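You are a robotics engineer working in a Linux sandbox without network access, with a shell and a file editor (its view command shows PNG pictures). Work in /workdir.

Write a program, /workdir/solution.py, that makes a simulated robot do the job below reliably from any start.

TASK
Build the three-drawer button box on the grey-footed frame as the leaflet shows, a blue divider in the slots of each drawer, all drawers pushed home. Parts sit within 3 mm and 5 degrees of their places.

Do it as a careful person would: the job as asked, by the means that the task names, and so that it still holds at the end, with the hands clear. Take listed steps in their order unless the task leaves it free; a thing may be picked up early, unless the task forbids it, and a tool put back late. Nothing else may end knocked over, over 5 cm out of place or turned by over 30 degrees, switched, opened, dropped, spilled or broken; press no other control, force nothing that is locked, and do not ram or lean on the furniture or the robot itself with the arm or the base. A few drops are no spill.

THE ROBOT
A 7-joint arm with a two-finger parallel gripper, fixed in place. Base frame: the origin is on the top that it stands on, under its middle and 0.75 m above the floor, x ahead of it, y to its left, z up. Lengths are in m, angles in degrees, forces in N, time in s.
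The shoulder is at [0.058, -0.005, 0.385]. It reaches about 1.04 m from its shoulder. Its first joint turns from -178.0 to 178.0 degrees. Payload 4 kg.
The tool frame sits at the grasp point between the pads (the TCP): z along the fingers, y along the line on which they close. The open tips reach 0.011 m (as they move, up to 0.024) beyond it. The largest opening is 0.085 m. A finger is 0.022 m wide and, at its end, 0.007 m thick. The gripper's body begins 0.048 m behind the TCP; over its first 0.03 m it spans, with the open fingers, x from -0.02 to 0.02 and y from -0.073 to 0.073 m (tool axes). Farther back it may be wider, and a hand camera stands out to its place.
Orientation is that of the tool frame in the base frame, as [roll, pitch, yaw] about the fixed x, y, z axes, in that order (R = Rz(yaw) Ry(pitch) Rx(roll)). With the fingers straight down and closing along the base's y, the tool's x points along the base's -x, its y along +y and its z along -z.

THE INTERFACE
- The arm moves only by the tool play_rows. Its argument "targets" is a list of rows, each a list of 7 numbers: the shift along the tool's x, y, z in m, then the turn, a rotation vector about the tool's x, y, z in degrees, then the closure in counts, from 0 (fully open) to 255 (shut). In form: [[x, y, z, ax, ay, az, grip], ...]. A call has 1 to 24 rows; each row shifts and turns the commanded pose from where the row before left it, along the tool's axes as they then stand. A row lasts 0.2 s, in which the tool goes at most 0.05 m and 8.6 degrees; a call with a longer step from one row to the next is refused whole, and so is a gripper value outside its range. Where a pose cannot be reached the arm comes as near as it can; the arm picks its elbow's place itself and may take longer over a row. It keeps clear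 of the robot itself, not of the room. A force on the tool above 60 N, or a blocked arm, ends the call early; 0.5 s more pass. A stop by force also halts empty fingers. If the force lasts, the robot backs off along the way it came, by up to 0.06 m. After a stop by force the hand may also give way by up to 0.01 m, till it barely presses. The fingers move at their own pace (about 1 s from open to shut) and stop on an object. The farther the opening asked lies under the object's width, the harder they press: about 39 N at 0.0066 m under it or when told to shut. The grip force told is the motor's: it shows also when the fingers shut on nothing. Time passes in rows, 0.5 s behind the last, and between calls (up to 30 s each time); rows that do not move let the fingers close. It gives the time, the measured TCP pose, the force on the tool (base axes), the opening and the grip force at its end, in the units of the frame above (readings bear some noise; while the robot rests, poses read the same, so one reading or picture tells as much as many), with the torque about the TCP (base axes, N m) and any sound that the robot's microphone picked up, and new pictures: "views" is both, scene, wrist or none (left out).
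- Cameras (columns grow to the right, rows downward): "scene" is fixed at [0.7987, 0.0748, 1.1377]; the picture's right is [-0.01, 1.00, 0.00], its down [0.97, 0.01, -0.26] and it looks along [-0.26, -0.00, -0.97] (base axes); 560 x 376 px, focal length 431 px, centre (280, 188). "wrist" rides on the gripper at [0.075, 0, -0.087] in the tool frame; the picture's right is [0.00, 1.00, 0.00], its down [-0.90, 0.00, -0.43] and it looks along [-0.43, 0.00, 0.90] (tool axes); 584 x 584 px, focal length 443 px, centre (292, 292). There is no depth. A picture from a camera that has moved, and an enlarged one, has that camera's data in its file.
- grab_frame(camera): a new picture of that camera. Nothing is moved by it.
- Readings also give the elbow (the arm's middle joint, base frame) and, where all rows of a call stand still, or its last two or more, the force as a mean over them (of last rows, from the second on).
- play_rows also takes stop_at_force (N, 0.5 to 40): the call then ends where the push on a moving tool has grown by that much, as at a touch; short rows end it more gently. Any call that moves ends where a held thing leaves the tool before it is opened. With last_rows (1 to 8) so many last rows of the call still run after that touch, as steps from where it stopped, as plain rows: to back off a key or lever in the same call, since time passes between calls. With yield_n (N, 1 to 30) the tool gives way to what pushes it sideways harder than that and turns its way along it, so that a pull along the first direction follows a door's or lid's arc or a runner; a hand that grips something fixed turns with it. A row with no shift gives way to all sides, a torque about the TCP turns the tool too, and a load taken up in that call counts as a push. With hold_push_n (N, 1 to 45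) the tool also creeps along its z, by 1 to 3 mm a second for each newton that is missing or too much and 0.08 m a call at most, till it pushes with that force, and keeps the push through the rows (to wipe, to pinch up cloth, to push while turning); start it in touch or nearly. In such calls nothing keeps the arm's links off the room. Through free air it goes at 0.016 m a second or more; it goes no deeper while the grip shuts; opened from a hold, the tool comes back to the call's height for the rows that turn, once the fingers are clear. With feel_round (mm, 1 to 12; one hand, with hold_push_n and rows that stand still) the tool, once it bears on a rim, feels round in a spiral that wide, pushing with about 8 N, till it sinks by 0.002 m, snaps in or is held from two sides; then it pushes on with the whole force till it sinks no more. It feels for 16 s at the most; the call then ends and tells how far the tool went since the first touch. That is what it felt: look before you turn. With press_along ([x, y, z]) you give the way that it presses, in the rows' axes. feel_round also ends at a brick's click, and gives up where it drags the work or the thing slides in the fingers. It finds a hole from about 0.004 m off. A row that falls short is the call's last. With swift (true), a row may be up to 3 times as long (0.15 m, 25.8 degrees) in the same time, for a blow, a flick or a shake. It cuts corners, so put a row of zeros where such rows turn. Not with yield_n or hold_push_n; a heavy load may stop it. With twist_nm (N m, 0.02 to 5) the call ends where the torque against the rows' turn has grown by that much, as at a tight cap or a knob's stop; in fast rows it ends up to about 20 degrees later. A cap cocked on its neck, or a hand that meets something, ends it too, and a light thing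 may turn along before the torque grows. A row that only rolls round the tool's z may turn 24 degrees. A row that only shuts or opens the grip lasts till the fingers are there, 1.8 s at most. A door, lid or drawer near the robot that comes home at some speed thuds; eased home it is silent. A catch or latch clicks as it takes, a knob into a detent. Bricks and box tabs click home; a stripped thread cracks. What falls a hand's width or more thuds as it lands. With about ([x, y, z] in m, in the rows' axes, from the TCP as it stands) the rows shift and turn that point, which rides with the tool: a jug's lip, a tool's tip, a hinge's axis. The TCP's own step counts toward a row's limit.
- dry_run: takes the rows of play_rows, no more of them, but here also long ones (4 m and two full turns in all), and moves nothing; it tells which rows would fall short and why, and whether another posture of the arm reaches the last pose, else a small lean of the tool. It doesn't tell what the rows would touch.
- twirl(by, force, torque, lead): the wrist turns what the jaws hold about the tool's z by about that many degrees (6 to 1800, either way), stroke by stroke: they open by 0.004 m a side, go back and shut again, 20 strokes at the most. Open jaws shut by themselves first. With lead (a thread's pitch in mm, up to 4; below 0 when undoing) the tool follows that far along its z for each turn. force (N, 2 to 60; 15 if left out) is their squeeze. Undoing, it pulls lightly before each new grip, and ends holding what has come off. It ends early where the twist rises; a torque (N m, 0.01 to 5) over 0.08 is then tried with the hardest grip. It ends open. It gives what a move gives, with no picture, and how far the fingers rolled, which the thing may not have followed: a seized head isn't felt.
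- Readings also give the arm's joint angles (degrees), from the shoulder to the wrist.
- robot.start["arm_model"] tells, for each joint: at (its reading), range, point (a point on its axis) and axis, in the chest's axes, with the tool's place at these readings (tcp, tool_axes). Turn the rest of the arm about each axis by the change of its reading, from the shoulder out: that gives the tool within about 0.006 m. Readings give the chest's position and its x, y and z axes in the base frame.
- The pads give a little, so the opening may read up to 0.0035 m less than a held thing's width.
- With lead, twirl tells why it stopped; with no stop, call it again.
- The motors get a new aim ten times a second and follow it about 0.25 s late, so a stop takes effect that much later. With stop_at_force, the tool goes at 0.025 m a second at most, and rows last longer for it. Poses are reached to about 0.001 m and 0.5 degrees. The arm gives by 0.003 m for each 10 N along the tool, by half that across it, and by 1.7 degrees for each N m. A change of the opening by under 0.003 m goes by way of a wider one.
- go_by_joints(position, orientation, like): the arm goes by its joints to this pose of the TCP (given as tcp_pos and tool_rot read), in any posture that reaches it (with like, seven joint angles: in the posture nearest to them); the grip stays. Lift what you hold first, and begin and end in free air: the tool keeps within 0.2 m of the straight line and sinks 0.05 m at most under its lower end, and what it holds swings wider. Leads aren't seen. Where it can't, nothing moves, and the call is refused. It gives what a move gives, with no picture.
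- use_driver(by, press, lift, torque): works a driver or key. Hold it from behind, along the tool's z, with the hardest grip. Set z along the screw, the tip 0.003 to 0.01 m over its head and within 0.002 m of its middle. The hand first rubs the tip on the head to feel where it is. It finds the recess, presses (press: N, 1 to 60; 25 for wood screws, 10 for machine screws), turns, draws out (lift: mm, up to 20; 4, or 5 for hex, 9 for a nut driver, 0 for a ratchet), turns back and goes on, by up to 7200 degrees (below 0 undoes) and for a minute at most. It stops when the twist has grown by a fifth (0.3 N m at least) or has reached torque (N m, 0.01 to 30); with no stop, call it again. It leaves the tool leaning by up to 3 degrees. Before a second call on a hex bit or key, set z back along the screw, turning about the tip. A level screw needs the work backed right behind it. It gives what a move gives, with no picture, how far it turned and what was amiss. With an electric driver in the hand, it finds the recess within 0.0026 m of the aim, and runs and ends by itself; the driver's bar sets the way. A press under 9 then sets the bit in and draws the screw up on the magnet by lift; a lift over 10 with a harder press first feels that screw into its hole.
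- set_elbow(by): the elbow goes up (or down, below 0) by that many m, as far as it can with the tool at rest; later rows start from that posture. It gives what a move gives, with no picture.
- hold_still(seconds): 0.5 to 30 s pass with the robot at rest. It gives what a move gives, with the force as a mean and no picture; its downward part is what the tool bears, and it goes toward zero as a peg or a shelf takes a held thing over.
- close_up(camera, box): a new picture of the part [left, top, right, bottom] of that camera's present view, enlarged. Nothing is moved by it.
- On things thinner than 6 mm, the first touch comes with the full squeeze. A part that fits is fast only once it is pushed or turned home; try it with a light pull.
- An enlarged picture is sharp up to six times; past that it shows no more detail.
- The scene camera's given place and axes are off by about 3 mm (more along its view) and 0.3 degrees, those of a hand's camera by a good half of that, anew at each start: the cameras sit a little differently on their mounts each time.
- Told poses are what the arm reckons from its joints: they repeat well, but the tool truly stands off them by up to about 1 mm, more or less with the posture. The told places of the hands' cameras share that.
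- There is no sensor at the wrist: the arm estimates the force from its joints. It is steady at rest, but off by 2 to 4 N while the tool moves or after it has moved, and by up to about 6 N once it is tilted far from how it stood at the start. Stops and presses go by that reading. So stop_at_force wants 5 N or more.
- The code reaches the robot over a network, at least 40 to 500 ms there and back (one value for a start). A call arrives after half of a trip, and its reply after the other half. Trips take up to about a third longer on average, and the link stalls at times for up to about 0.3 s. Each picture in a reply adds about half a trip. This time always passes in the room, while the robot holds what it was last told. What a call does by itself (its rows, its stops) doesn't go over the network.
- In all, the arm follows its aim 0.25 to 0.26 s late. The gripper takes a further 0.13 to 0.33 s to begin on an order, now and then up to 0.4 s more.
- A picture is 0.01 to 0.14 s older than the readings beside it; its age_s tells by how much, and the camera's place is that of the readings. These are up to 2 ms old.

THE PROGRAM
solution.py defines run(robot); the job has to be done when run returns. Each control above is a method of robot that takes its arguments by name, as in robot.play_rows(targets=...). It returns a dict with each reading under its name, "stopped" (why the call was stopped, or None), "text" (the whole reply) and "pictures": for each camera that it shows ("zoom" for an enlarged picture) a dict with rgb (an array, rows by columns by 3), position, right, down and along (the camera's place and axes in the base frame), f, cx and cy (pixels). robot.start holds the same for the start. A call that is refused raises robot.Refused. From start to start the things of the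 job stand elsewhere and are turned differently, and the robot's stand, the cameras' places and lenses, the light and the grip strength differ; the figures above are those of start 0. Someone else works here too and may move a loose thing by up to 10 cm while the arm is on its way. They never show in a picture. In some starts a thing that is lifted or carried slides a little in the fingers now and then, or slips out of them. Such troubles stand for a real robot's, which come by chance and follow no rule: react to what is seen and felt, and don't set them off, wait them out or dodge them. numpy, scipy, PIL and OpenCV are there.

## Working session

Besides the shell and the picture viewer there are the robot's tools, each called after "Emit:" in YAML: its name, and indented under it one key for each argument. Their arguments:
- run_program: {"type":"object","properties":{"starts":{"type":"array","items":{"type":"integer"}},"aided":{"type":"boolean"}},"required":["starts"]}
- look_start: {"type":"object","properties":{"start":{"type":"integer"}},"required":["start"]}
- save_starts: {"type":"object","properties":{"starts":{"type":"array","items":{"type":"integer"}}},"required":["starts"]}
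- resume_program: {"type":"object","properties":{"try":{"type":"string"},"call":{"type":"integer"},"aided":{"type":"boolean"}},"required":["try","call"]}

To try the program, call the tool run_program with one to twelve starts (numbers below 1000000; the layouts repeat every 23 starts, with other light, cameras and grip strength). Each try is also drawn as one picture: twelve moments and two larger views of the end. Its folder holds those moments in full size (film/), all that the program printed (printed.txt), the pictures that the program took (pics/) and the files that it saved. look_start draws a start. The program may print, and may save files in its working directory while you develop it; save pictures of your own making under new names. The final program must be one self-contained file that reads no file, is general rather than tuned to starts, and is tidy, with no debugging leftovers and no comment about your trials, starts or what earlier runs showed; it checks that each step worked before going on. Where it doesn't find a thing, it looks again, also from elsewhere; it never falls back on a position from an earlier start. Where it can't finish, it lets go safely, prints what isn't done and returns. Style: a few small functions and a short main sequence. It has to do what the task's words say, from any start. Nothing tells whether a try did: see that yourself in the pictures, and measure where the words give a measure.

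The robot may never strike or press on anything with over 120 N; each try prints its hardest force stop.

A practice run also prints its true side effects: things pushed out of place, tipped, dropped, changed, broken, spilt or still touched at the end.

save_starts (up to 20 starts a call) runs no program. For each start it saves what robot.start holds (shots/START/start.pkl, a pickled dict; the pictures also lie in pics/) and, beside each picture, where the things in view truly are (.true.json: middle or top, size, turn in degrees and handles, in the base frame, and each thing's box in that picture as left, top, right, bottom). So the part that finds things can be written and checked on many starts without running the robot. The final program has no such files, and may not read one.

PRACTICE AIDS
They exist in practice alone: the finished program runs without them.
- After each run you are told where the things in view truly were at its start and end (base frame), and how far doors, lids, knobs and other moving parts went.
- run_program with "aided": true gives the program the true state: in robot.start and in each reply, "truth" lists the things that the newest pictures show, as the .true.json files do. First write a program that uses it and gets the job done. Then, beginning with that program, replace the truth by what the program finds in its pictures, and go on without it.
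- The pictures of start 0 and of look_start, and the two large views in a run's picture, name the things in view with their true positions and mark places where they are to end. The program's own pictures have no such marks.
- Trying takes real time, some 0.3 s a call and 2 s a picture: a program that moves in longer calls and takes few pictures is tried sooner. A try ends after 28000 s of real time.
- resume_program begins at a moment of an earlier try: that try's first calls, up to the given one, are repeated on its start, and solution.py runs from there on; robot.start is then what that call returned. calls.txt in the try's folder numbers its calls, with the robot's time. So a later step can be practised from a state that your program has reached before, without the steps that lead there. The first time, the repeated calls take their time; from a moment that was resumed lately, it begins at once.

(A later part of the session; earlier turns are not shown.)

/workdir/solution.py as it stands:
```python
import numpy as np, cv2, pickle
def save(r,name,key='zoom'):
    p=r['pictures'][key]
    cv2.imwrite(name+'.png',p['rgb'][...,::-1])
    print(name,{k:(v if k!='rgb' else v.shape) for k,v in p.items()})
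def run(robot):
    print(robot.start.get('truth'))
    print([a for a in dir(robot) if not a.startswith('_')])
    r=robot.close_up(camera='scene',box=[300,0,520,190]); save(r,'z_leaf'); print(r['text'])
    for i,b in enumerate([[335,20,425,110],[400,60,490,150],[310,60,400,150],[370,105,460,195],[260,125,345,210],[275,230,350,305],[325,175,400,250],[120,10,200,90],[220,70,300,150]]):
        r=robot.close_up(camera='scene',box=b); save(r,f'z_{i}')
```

Emit:
run_program:
  starts: [0]
  aided: true

```text
start 0: the program ran to its end; ended at 2 s after 10 calls; force stops 0; side effects: none; picture: runs/004_start0/film.png
truly, at the start (base frame, m): grey-footed drawer frame middle [0.453, 0.131, 0.033], turned -33.0 degrees; white drawer frame middle [0.282, 0.015, 0.029], turned 152.0 degrees; white drawer frame middle [0.251, -0.193, 0.029], turned 133.0 degrees; white top tray middle [0.077, -0.293, 0.013], turned -152.0 degrees; frosted drawer middle [0.649, 0.378, 0.022], turned -132.0 degrees; blue divider middle [0.535, 0.25, 0.025], turned 45.0 degrees; frosted drawer middle [0.565, -0.033, 0.022], turned -59.0 degrees; blue divider middle [0.564, 0.278, 0.025], turned 45.0 degrees; frosted drawer middle [0.709, 0.15, 0.022], turned 7.0 degrees; blue divider middle [0.592, 0.306, 0.025], turned 45.0 degrees
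truly, at the end (base frame, m): grey-footed drawer frame middle [0.453, 0.131, 0.033], turned -33.0 degrees; white drawer frame middle [0.282, 0.015, 0.029], turned 152.0 degrees; white drawer frame middle [0.251, -0.193, 0.029], turned 133.0 degrees; white top tray middle [0.077, -0.293, 0.013], turned -152.0 degrees; frosted drawer middle [0.649, 0.378, 0.022], turned -132.0 degrees; blue divider middle [0.535, 0.25, 0.025], turned 45.0 degrees; frosted drawer middle [0.565, -0.033, 0.022], turned -59.0 degrees; blue divider middle [0.564, 0.278, 0.025], turned 45.0 degrees; frosted drawer middle [0.709, 0.15, 0.022], turned 7.0 degrees; blue divider middle [0.592, 0.306, 0.025], turned 45.0 degrees
2583, -0.0025, -0.9661]), 'f': 853.6, 'cx': 22.7, 'cy': 372.0, 'age_s': 0.028, 'rgb': (376, 560, 3)}
1.98 times; it has an f, cx and cy of its own
z_0 {'position': array([0.7987, 0.0748, 1.1377]), 'right': array([-0.0099,  1.    ,  0.    ]), 'down': array([ 0.966 ,  0.0095, -0.2583]), 'along': array([-0.2583, -0.0025, -0.9661]), 'f': 1802.1, 'cx': -137.8, 'cy': 701.9, 'age_s': 0.054, 'rgb': (376, 560, 3)}
z_1 {'position': array([0.7987, 0.0748, 1.1377]), 'right': array([-0.0099,  1.    ,  0.    ]), 'down': array([ 0.966 ,  0.0095, -0.2583]), 'along': array([-0.2583, -0.0025, -0.9661]), 'f': 1802.1, 'cx': -409.3, 'cy': 534.8, 'age_s': 0.048, 'rgb': (376, 560, 3)}
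z_2 {'position': array([0.7987, 0.0748, 1.1377]), 'right': array([-0.0099,  1.    ,  0.    ]), 'down': array([ 0.966 ,  0.0095, -0.2583]), 'along': array([-0.2583, -0.0025, -0.9661]), 'f': 1802.1, 'cx': -33.3, 'cy': 534.8, 'age_s': 0.041, 'rgb': (376, 560, 3)}
z_3 {'position': array([0.7987, 0.0748, 1.1377]), 'right': array([-0.0099,  1.    ,  0.    ]), 'down': array([ 0.966 ,  0.0095, -0.2583]), 'along': array([-0.2583, -0.0025, -0.9661]), 'f': 1802.1, 'cx': -284.0, 'cy': 346.8, 'age_s': 0.034, 'rgb': (376, 560, 3)}
z_4 {'position': array([0.7987, 0.0748, 1.1377]), 'right': array([-0.0099,  1.    ,  0.    ]), 'down': array([ 0.966 ,  0.0095, -0.2583]), 'along': array([-0.2583, -0.0025, -0.9661]), 'f': 1908.2, 'cx': 180.5, 'cy': 278.7, 'age_s': 0.027, 'rgb': (376, 560, 3)}
z_5 {'position': array([0.7987, 0.0748, 1.1377]), 'right': array([-0.0099,  1.    ,  0.    ]), 'down': array([ 0.966 ,  0.0095, -0.2583]), 'along': array([-0.2583, -0.0025, -0.9661]), 'f': 2162.6, 'cx': 117.1, 'cy': -210.6, 'age_s': 0.034, 'rgb': (376, 560, 3)}
z_6 {'position': array([0.7987, 0.0748, 1.1377]), 'right': array([-0.0099,  1.    ,  0.    ]), 'down': array([ 0.966 ,  0.0095, -0.2583]), 'along': array([-0.2583, -0.0025, -0.9661]), 'f': 2162.6, 'cx': -133.6, 'cy': 65.2, 'age_s': 0.027, 'rgb': (376, 560, 3)}
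z_7 {'position': array([0.7987, 0.0748, 1.1377]), 'right': array([-0.0099,  1.    ,  0.    ]), 'down': array([ 0.966 ,  0.0095, -0.2583]), 'along': array([-0.2583, -0.0025, -0.9661]), 'f': 2027.4, 'cx': 844.0, 'cy': 836.6, 'age_s': 0.054, 'rgb': (376, 560, 3)}
z_8 {'position': array([0.7987, 0.0748, 1.1377]), 'right': array([-0.0099,  1.    ,  0.    ]), 'down': array([ 0.966 ,  0.0095, -0.2583]), 'along': array([-0.2583, -0.0025, -0.9661]), 'f': 2027.4, 'cx': 374.0, 'cy': 554.6, 'age_s': 0.047, 'rgb': (376, 560, 3)}
```

```bash
cd /workdir; ls -R runs/004_start0; head -c 1500 runs/004_start0/printed.txt; cd runs/004_start0; python3 -c "
import cv2,numpy as np
a=[cv2.imread(f'z_{i}.png') for i in range(9)]
cv2.imwrite('../../dev/a.png',np.vstack([np.hstack(a[0:2]),np.hstack(a[2:4])]))
cv2.imwrite('../../dev/b.png',np.vstack([np.hstack(a[4:7]),np.hstack(a[7:9]+[cv2.imread('z_leaf.png')])]))
"
```

```text
runs/004_start0:
calls.txt
film
film.png
pics
printed.txt
solution.py
z_0.png
z_1.png
z_2.png
z_3.png
z_4.png
z_5.png
z_6.png
z_7.png
z_8.png
z_leaf.png

runs/004_start0/film:
00_0s.png
01_0s.png
02_0s.png
03_0s.png
04_0s.png
05_0s.png
06_2s.png
07_2s.png
08_2s.png
09_2s.png
10_2s.png
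11_2s.png

runs/004_start0/pics:
000_scene.json
000_scene.png
000_wrist.json
000_wrist.png
001_zoom.json
001_zoom.png
002_zoom.json
002_zoom.png
003_zoom.json
003_zoom.png
004_zoom.json
004_zoom.png
005_zoom.json
005_zoom.png
006_zoom.json
006_zoom.png
007_zoom.json
007_zoom.png
008_zoom.json
008_zoom.png
009_zoom.json
009_zoom.png
010_zoom.json
010_zoom.png
[{'name': 'grey-footed drawer frame', 'centre': [0.453, 0.131, 0.033], 'size': [0.148, 0.124, 0.066], 'yaw': -33.0, 'tilt': 0, 'foot_top_z': [0.0, 0.066]}, {'name': 'white drawer frame', 'centre': [0.282, 0.015, 0.029], 'size': [0.14, 0.12, 0.058], 'yaw': 152.0, 'tilt': 0, 'foot_top_z': [0.0, 0.058]}, {'name': 'white drawer frame', 'centre': [0.251, -0.193, 0.029], 'size': [0.14, 0.12, 0.058], 'yaw': 133.0, 'tilt': 0, 'foot_top_z': [0.0, 0.058]}, {'name': 'white top tray', 'centre': [0.077, -0.293, 0.013], 'size': [0.14, 0.12, 0.026], 'yaw': -152.0, 'tilt': 0, 'foot_top_z': [0.0, 0.026]}, {'name': 'frosted drawer', 'centre': [0.649, 0.378, 0.022], 'size': [0.11, 0.134, 0.043], 'yaw': -132.0, 'tilt': 0, 'foot_top_z': [0.0, 0.043]}, {'name': 'blue divider', 'centre': [0.535, 0.25, 0.025], 'size': [0.003, 0.109, 0.038], 'yaw': 45.0, 'tilt': 0, 'foot_top_z': [0.006, 0.044]}, {'name': 'frosted drawer', 'centre': [0.565, -0.033, 0.022], 'size': [0.11, 0.134, 0.043], 'yaw': -59.0, 'tilt': 0, 'foot_top_z': [0.0, 0.043]}, {'name': 'blue divider', 'centre': [0.564, 0.278, 0.025], 'size': [0.003, 0.109, 0.038], 'yaw': 45.0, 'tilt': 0, 'foot_top_z': [0.006, 0.044]}, {'name': 'frosted drawer', 'centre': [0.709, 0.15, 0.022], 'size': [0.11, 0.134, 0.043], 'yaw': 7.0, 'tilt': 0, 'foot_top_z': [0.0, 0.043]}, {'name': 'blue divider', 'centre': [0.592, 0.306, 0.025], 'size': [0.003, 0.109, 0.038], 'yaw': 45.0, 'tilt': 0, 'foot_top_z':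 [0.006, 0.044]}]
['Refused', 'start']
z_leaf {'position': a
```

View /workdir/dev/a.png

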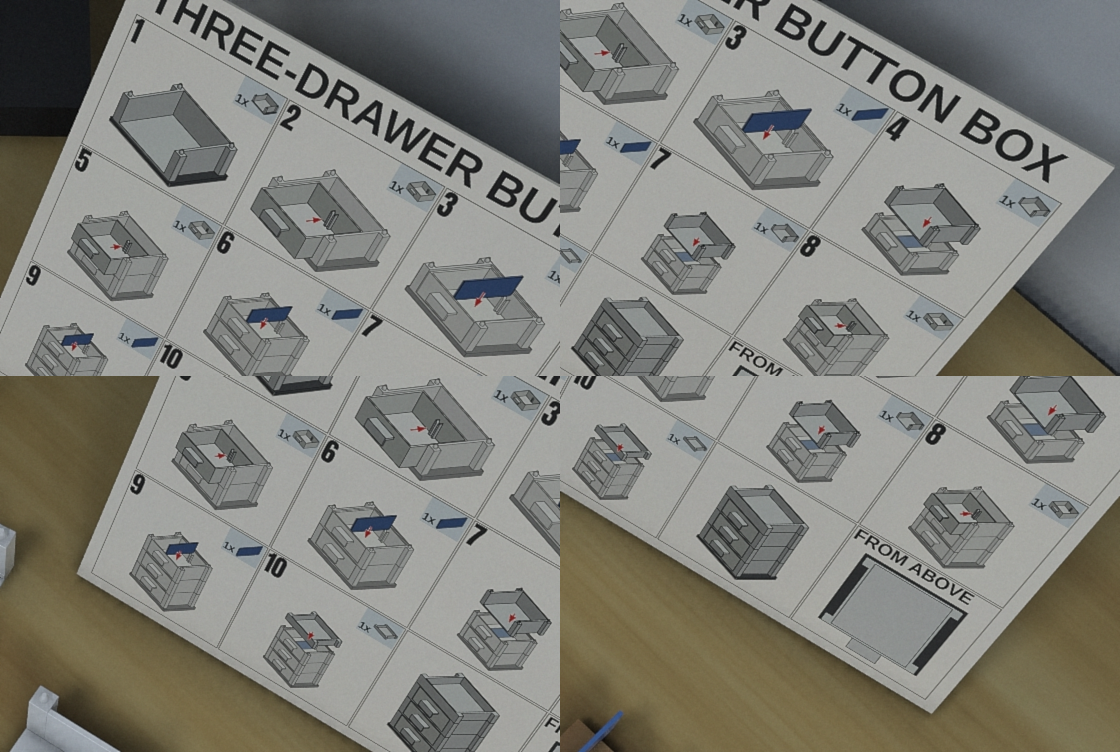

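View /workdir/dev/b.png

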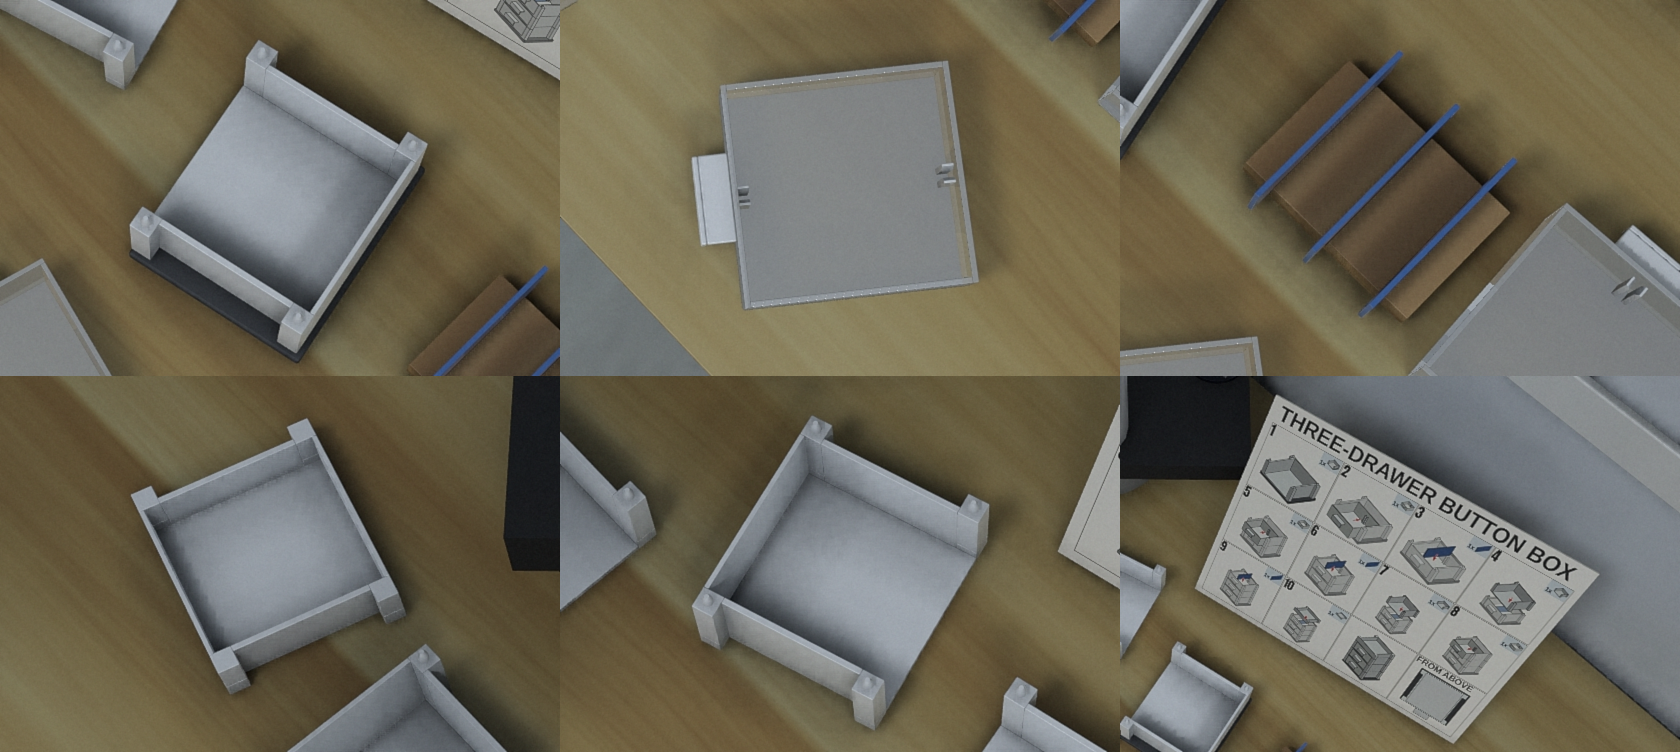

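View /workdir/runs/004_start0/film.png

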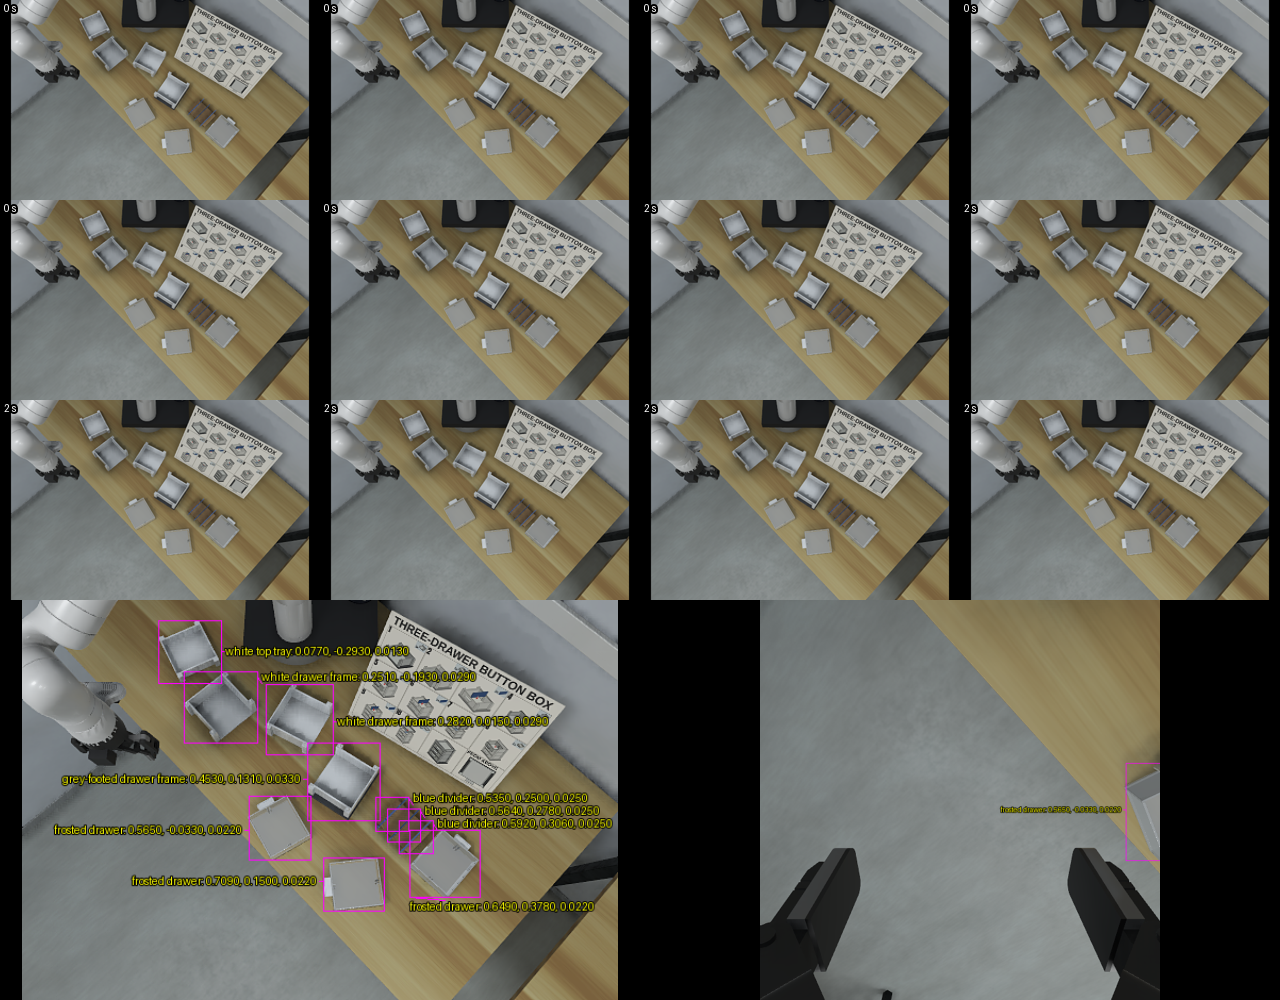

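```bash
cd /workdir; cat > dev/base.py <<'E'
import numpy as np, cv2, pickle, time
from scipy.spatial.transform import Rotation as Rot
def Rz(a): return Rot.from_euler('z',a,degrees=True).as_matrix()
def Ry(a): return Rot.from_euler('y',a,degrees=True).as_matrix()
def Rx(a): return Rot.from_euler('x',a,degrees=True).as_matrix()
def pose(R=None,p=(0,0,0)):
    T=np.eye(4)
    if R is not None: T[:3,:3]=R
    T[:3,3]=p
    return T
def tool_of(r): return pose(Rot.from_euler('xyz',r['tool_rot'],degrees=True).as_matrix(),r['tcp_pos'])
DOWN=np.diag([-1.,1,-1])
LOG=[]
class Arm:
    def __init__(s,robot):
        s.r=robot; s.last=robot.start; s.grip=0
    @property
    def T(s): return tool_of(s.last)
    def rows(s,A,B,step=0.04,turn=7,grip=None):
        g=s.grip if grip is None else grip
        rv=Rot.from_matrix(A[:3,:3].T@B[:3,:3]).as_rotvec(degrees=True)
        d=B[:3,3]-A[:3,3]
        n=max(1,int(np.ceil(max(np.linalg.norm(d)/step,np.linalg.norm(rv)/turn))))
        out=[];R=A[:3,:3]
        for i in range(n):
            out.append([*map(float,R.T@d/n),*map(float,rv/n),int(g)])
            R=R@Rot.from_rotvec(rv/n,degrees=True).as_matrix()
        return out
    def move(s,B,step=0.04,turn=7,grip=None,**kw):
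        if grip is not None: s.grip=grip
        rows=s.rows(s.T,B,step,turn)
        for i in range(0,len(rows),24):
            s.last=s.r.play_rows(targets=rows[i:i+24],**kw)
            if s.last['stopped']: print('STOP',s.last['stopped']); break
        return s.last
    def joints(s,B,like=None):
        kw={} if like is None else {'like':list(like)}
        s.last=s.r.go_by_joints(position=[float(x) for x in B[:3,3]],orientation=[float(x) for x in Rot.from_matrix(B[:3,:3]).as_euler('xyz',degrees=True)],**kw)
        return s.last
    def setgrip(s,g):
        s.grip=g; s.last=s.r.play_rows(targets=[[0,0,0,0,0,0,int(g)]]); return s.last
    def shot(s,name,cam='wrist',box=None):
        r=s.r.grab_frame(camera=cam) if box is None else s.r.close_up(camera=cam,box=box)
        p=r['pictures'][cam if box is None else 'zoom']
        cv2.imwrite(name+'.png',p['rgb'][...,::-1])
        pickle.dump({'pic':p,'r':{k:v for k,v in s.last.items() if k!='pictures'},'truth':r.get('truth')},open(name+'.pkl','wb'))
        return r
CAM=np.array([0.075,0,-0.087]); ALONG=np.array([-0.43,0,0.903])
def look(target,dist,yaw,lean=0):
    R=Rz(yaw)@DOWN@Ry(lean)
    return pose(R,np.array(target)-R@(ALONG*dist+CAM))
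E
cat > dev/e1.py <<'E'
def run(robot):
    a=Arm(robot)
    tr=robot.start['truth']
    def view(name,t,dist,yaw,lean):
        B=look(t,dist,yaw,lean)
        try:
            up=a.T.copy(); up[2,3]=max(up[2,3],0.2); a.move(up)
            hi=B.copy(); hi[2,3]=max(0.2,B[2,3])
            a.joints(hi); a.move(B)
        except robot.Refused as e:
            print(name,'refused',e); return
        print(name,a.last['tcp_pos'],np.round(B[:3,3],4),a.last['tool_rot'],a.last['joint angles'])
        a.shot(name)
    g=tr[0]; c=g['centre']
    for k,(yaw,lean) in enumerate([(0,25),(0,0),(90,0),(180,0),(270,0),(45,-10)]):
        view(f'g{k}',c,0.22,g['yaw']+yaw,lean)
    print(a.last['text'])
    g=tr[6]; c=g['centre']
    for k,(yaw,lean) in enumerate([(0,25),(0,0),(90,0),(180,0),(270,0),(45,-10)]):
        view(f'd{k}',c,0.22,g['yaw']+yaw,lean)
    g=tr[1]; c=g['centre']
    for k,(yaw,lean) in enumerate([(0,25),(0,0),(90,0),(180,0),(270,0)]):
        view(f'w{k}',c,0.22,g['yaw']+yaw,lean)
    g=tr[3]; c=g['centre']
    for k,(yaw,lean) in enumerate([(0,25),(0,0),(90,0),(180,0),(270,0)]):
        view(f't{k}',c,0.22,g['yaw']+yaw,lean)
    g=tr[7]; c=g['centre']
    for k,(yaw,lean) in enumerate([(0,25),(0,0),(90,0),(180,0),(270,0)]):
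        view(f'v{k}',c,0.22,g['yaw']+yaw,lean)
E
cat dev/base.py dev/e1.py > solution.py
```

```text
(no output)
```

Emit:
run_program:
  starts: [0]
  aided: true

```text
start 0: the program ran to its end; ended at 201 s after 104 calls; force stops 0; side effects: none; picture: runs/005_start0/film.png
truly, at the start (base frame, m): grey-footed drawer frame middle [0.453, 0.131, 0.033], turned -33.0 degrees; white drawer frame middle [0.282, 0.015, 0.029], turned 152.0 degrees; white drawer frame middle [0.251, -0.193, 0.029], turned 133.0 degrees; white top tray middle [0.077, -0.293, 0.013], turned -152.0 degrees; frosted drawer middle [0.649, 0.378, 0.022], turned -132.0 degrees; blue divider middle [0.535, 0.25, 0.025], turned 45.0 degrees; frosted drawer middle [0.565, -0.033, 0.022], turned -59.0 degrees; blue divider middle [0.564, 0.278, 0.025], turned 45.0 degrees; frosted drawer middle [0.709, 0.15, 0.022], turned 7.0 degrees; blue divider middle [0.592, 0.306, 0.025], turned 45.0 degrees
truly, at the end (base frame, m): grey-footed drawer frame middle [0.453, 0.131, 0.033], turned -33.0 degrees; white drawer frame middle [0.282, 0.015, 0.029], turned 152.0 degrees; white drawer frame middle [0.251, -0.193, 0.029], turned 133.0 degrees; white top tray middle [0.077, -0.293, 0.013], turned -152.0 degrees; frosted drawer middle [0.649, 0.378, 0.022], turned -132.0 degrees; blue divider middle [0.535, 0.25, 0.025], turned 45.0 degrees; frosted drawer middle [0.565, -0.033, 0.022], turned -59.0 degrees; blue divider middle [0.564, 0.278, 0.025], turned 45.0 degrees; frosted drawer middle [0.709, 0.15, 0.022], turned 7.0 degrees; blue divider middle [0.592, 0.306, 0.025], turned 45.0 degrees; leaflet middle [0.29, 0.372, 0.133], turned 57.0 degrees
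 z of: [360.0, -80.0]
chest position: [-0.0, 0.0001, 0.3848]
chest axes: [[1.0, 0.0, 0.0], [0.0, 1.0, 0.0], [0.0, 0.0, 1.0]]
d0 [0.5798, -0.0579, 0.1316] [ 0.5802 -0.0582  0.1315] [-179.8, -25.1, 121.1] [-27.6, 62.1, -24.9, 67.0, 4.1, 71.3, 131.1]
d1 [0.5555, -0.0169, 0.1337] [ 0.5549 -0.0162  0.1337] [180.0, -0.4, 120.9] [-14.7, 46.8, -20.1, 95.0, 21.4, 42.2, 105.3]
d2 [0.5485, -0.0431, 0.1338] [ 0.5482 -0.0431  0.1337] [-180.0, 0.2, -149.3] [22.8, 51.6, 46.7, 98.3, -47.0, 51.5, -105.0]
d3 [0.5755, -0.0491, 0.1327] [ 0.5751 -0.0498  0.1337] [179.9, 0.1, -59.0] [-9.1, 46.9, -5.7, 90.7, 6.1, 42.8, -58.3]
d4 [0.5813, -0.0227, 0.1331] [ 0.5818 -0.0229  0.1337] [180.0, 0.1, 31.1] [-25.3, 54.7, -40.5, 89.0, 42.0, 52.4, 1.3]
d5 [0.5274, -0.0233, 0.1286] [ 0.5275 -0.0236  0.1286] [180.0, 10.0, 166.0] [-28.3, 47.5, -40.3, 111.3, 62.9, 35.0, 111.9]
w0 refused it found no way there; nothing moved
w1 [0.2989, 0.0058, 0.1412] [0.2993 0.0058 0.1407] [-179.8, 0.2, -28.2] [-151.8, -32.2, -136.2, 143.2, -61.8, 25.1, 42.0]
w2 [0.2917, 0.0325, 0.1397] [0.2912 0.0323 0.1407] [-179.8, -0.5, 62.3] [-14.8, 30.4, -28.9, 144.4, 59.5, 15.9, -6.9]
w3 [0.2667, 0.0242, 0.1817] [0.2647 0.0242 0.1407] [-179.8, -0.3, 151.9] [-47.1, 49.8, -86.2, 144.9, 66.1, 56.1, 63.0]
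w4 [0.2743, -0.0027, 0.1695] [ 0.2728 -0.0023  0.1407] [179.7, 0.0, -118.0] [-52.6, 54.9, -85.9, 144.9, 70.5, 59.6, 156.3]
t0 [0.0514, -0.307, 0.1222] [ 0.051  -0.3068  0.1225] [-179.9, -25.2, 28.0] [-127.1, 45.8, -26.2, 117.2, 0.7, 38.1, 132.7]
t1 [0.0948, -0.2836, 0.1249] [ 0.0943 -0.2838  0.1247] [-179.8, -0.2, 27.7] [-89.5, 32.4, -8.1, 136.0, 19.5, 12.8, 91.4]
t2 [0.068, -0.2754, 0.1244] [ 0.0678 -0.2757  0.1247] [-179.9, 0.0, 118.0] [-125.3, 45.3, -52.6, 137.0, 73.9, 36.1, 130.3]
t3 [0.0594, -0.3014, 0.1241] [ 0.0597 -0.3022  0.1247] [179.9, -0.1, -152.0] [-53.3, 42.3, 52.4, 135.0, -66.2, 35.5, 6.7]
t4 [0.0863, -0.3093, 0.1239] [ 0.0862 -0.3103  0.1247] [179.9, 0.1, -61.8] [-78.3, 33.1, 9.3, 132.3, -18.7, 15.7, 42.4]
v0 refused it found no way there; nothing moved
v1 [0.5503, 0.265, 0.1369] [0.5501 0.2641 0.1367] [-179.9, 0.0, -135.0] [7.1, 57.8, -41.2, 80.6, 41.6, 57.3, 167.2]
v2 [0.5786, 0.2653, 0.1378] [0.5779 0.2641 0.1367] [180.0, 0.3, -44.6] [43.4, 55.6, 32.6, 76.0, -32.1, 57.6, -49.5]
v3 [0.5774, 0.2915, 0.1359] [0.5779 0.2919 0.1367] [-179.9, 0.0, 44.9] [20.7, 55.6, -17.3, 71.8, 17.2, 55.1, 4.2]
v4 [0.5509, 0.292, 0.1374] [0.5501 0.2919 0.1367] [180.0, -0.2, 135.3] [11.6, 57.9, -37.7, 77.1, 37.6, 57.6, 78.9]
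```

```bash
cd /workdir; head -30 runs/005_start0/printed.txt; cat > dev/mont.py <<'E'
import sys,cv2,numpy as np
out=sys.argv[1]; cols=int(sys.argv[2]); sc=float(sys.argv[3])
a=[]
for f in sys.argv[4:]:
    im=cv2.imread(f)
    if im is None: print('missing',f); continue
    if sc!=1: im=cv2.resize(im,None,fx=sc,fy=sc,interpolation=cv2.INTER_AREA if sc<1 else cv2.INTER_CUBIC)
    cv2.putText(im,f.split('/')[-1],(4,14),0,0.5,(0,0,255),1)
    a.append(im)
H=max(i.shape[0] for i in a);W=max(i.shape[1] for i in a)
a=[np.pad(i,((0,H-i.shape[0]),(0,W-i.shape[1]),(0,0))) for i in a]
while len(a)%cols: a.append(a[0]*0)
cv2.imwrite(out,np.vstack([np.hstack(a[i:i+cols]) for i in range(0,len(a),cols)]))
E
R=runs/005_start0; python3 dev/mont.py dev/a.png 3 1 $R/g?.png;  python3 dev/mont.py dev/b.png 3 1 $R/d?.png; python3 dev/mont.py dev/c.png 3 1 $R/t[013].png $R/v[12].png $R/w2.png
```

```text
g0 [0.4779, 0.1144, 0.1428] [0.4777 0.115  0.1425] [180.0, -25.0, 146.7] [-22.4, 62.0, -51.0, 87.6, 27.4, 65.9, 115.2]
g1 [0.4369, 0.1419, 0.1446] [0.4366 0.1417 0.1447] [180.0, 0.2, 147.1] [1.9, 39.2, -26.8, 113.7, 30.9, 34.1, 97.4]
g2 [0.442, 0.1143, 0.1445] [0.4423 0.1146 0.1447] [-180.0, 0.2, -123.2] [44.3, 40.5, 40.6, 116.4, -42.9, 38.7, -98.7]
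g3 [0.4688, 0.1195, 0.1438] [0.4694 0.1203 0.1447] [179.9, 0.0, -33.0] [17.7, 37.6, 2.2, 109.8, -2.4, 32.8, -46.9]
g4 [0.4642, 0.1475, 0.1446] [0.4637 0.1474 0.1447] [-179.9, 0.1, 57.1] [-3.5, 44.0, -35.4, 107.8, 38.0, 40.8, 2.8]
g5 [0.4154, 0.123, 0.1399] [0.4152 0.123  0.1396] [-180.0, 10.3, -167.6] [-13.7, 42.9, -48.0, 128.5, 77.7, 33.0, 97.6]
clock: 53.5
tcp_pos: [0.4154, 0.123, 0.1399]
tool_rot: [-180.0, 10.3, -167.6]
force: [-1.1, 1.3, -0.6]
ft_torque: [-0.13, 0.14, 0.12]
gripper_width: 0.0853
grasp_force: 0.1
joint angles: [-13.7, 42.9, -48.0, 128.5, 77.7, 33.0, 97.6]
elbow: [0.3331, -0.0739, 0.6972]
joints allow a turn about the tool's z of: [360.0, -80.0]
chest position: [-0.0, 0.0001, 0.3848]
chest axes: [[1.0, 0.0, 0.0], [0.0, 1.0, 0.0], [0.0, 0.0, 1.0]]
d0 [0.5798, -0.0579, 0.1316] [ 0.5802 -0.0582  0.1315] [-179.8, -25.1, 121.1] [-27.6, 62.1, -24.9, 67.0, 4.1, 71.3, 131.1]
d1 [0.5555, -0.0169, 0.1337] [ 0.5549 -0.0162  0.1337] [180.0, -0.4, 120.9] [-14.7, 46.8, -20.1, 95.0, 21.4, 42.2, 105.3]
d2 [0.5485, -0.0431, 0.1338] [ 0.5482 -0.0431  0.1337] [-180.0, 0.2, -149.3] [22.8, 51.6, 46.7, 98.3, -47.0, 51.5, -105.0]
d3 [0.5755, -0.0491, 0.1327] [ 0.5751 -0.0498  0.1337] [179.9, 0.1, -59.0] [-9.1, 46.9, -5.7, 90.7, 6.1, 42.8, -58.3]
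d4 [0.5813, -0.0227, 0.1331] [ 0.5818 -0.0229  0.1337] [180.0, 0.1, 31.1] [-25.3, 54.7, -40.5, 89.0, 42.0, 52.4, 1.3]
d5 [0.5274, -0.0233, 0.1286] [ 0.5275 -0.0236  0.1286] [180.0, 10.0, 166.0] [-28.3, 47.5, -40.3, 111.3, 62.9, 35.0, 111.9]
w0 refused it found no way there; nothing moved
w1 [0.2989, 0.0058, 0.1412] [0.2993 0.0058 0.1407] [-179.8, 0.2, -28.2] [-151.8, -32.2, -136.2, 143.2, -61.8, 25.1, 42.0]
w2 [0.2917, 0.0325, 0.1397] [0.2912 0.0323 0.1407] [-179.8, -0.5, 62.3] [-14.8, 30.4, -28.9, 144.4, 59.5, 15.9, -6.9]
w3 [0.2667, 0.0242, 0.1817] [0.2647 0.0242 0.1407] [-179.8, -0.3, 151.9] [-47.1, 49.8, -86.2, 144.9, 66.1, 56.1, 63.0]
w4 [0.2743, -0.0027, 0.1695] [ 0.2728 -0.0023  0.1407] [179.7, 0.0, -118.0] [-52.6, 54.9, -85.9, 144.9, 70.5, 59.6, 156.3]
t0 [0.0514, -0.307, 0.1222] [ 0.051  -0.3068  0.1225] [-179.9, -25.2, 28.0] [-127.1, 45.8, -26.2, 117.2, 0.7, 38.1, 132.7]
```

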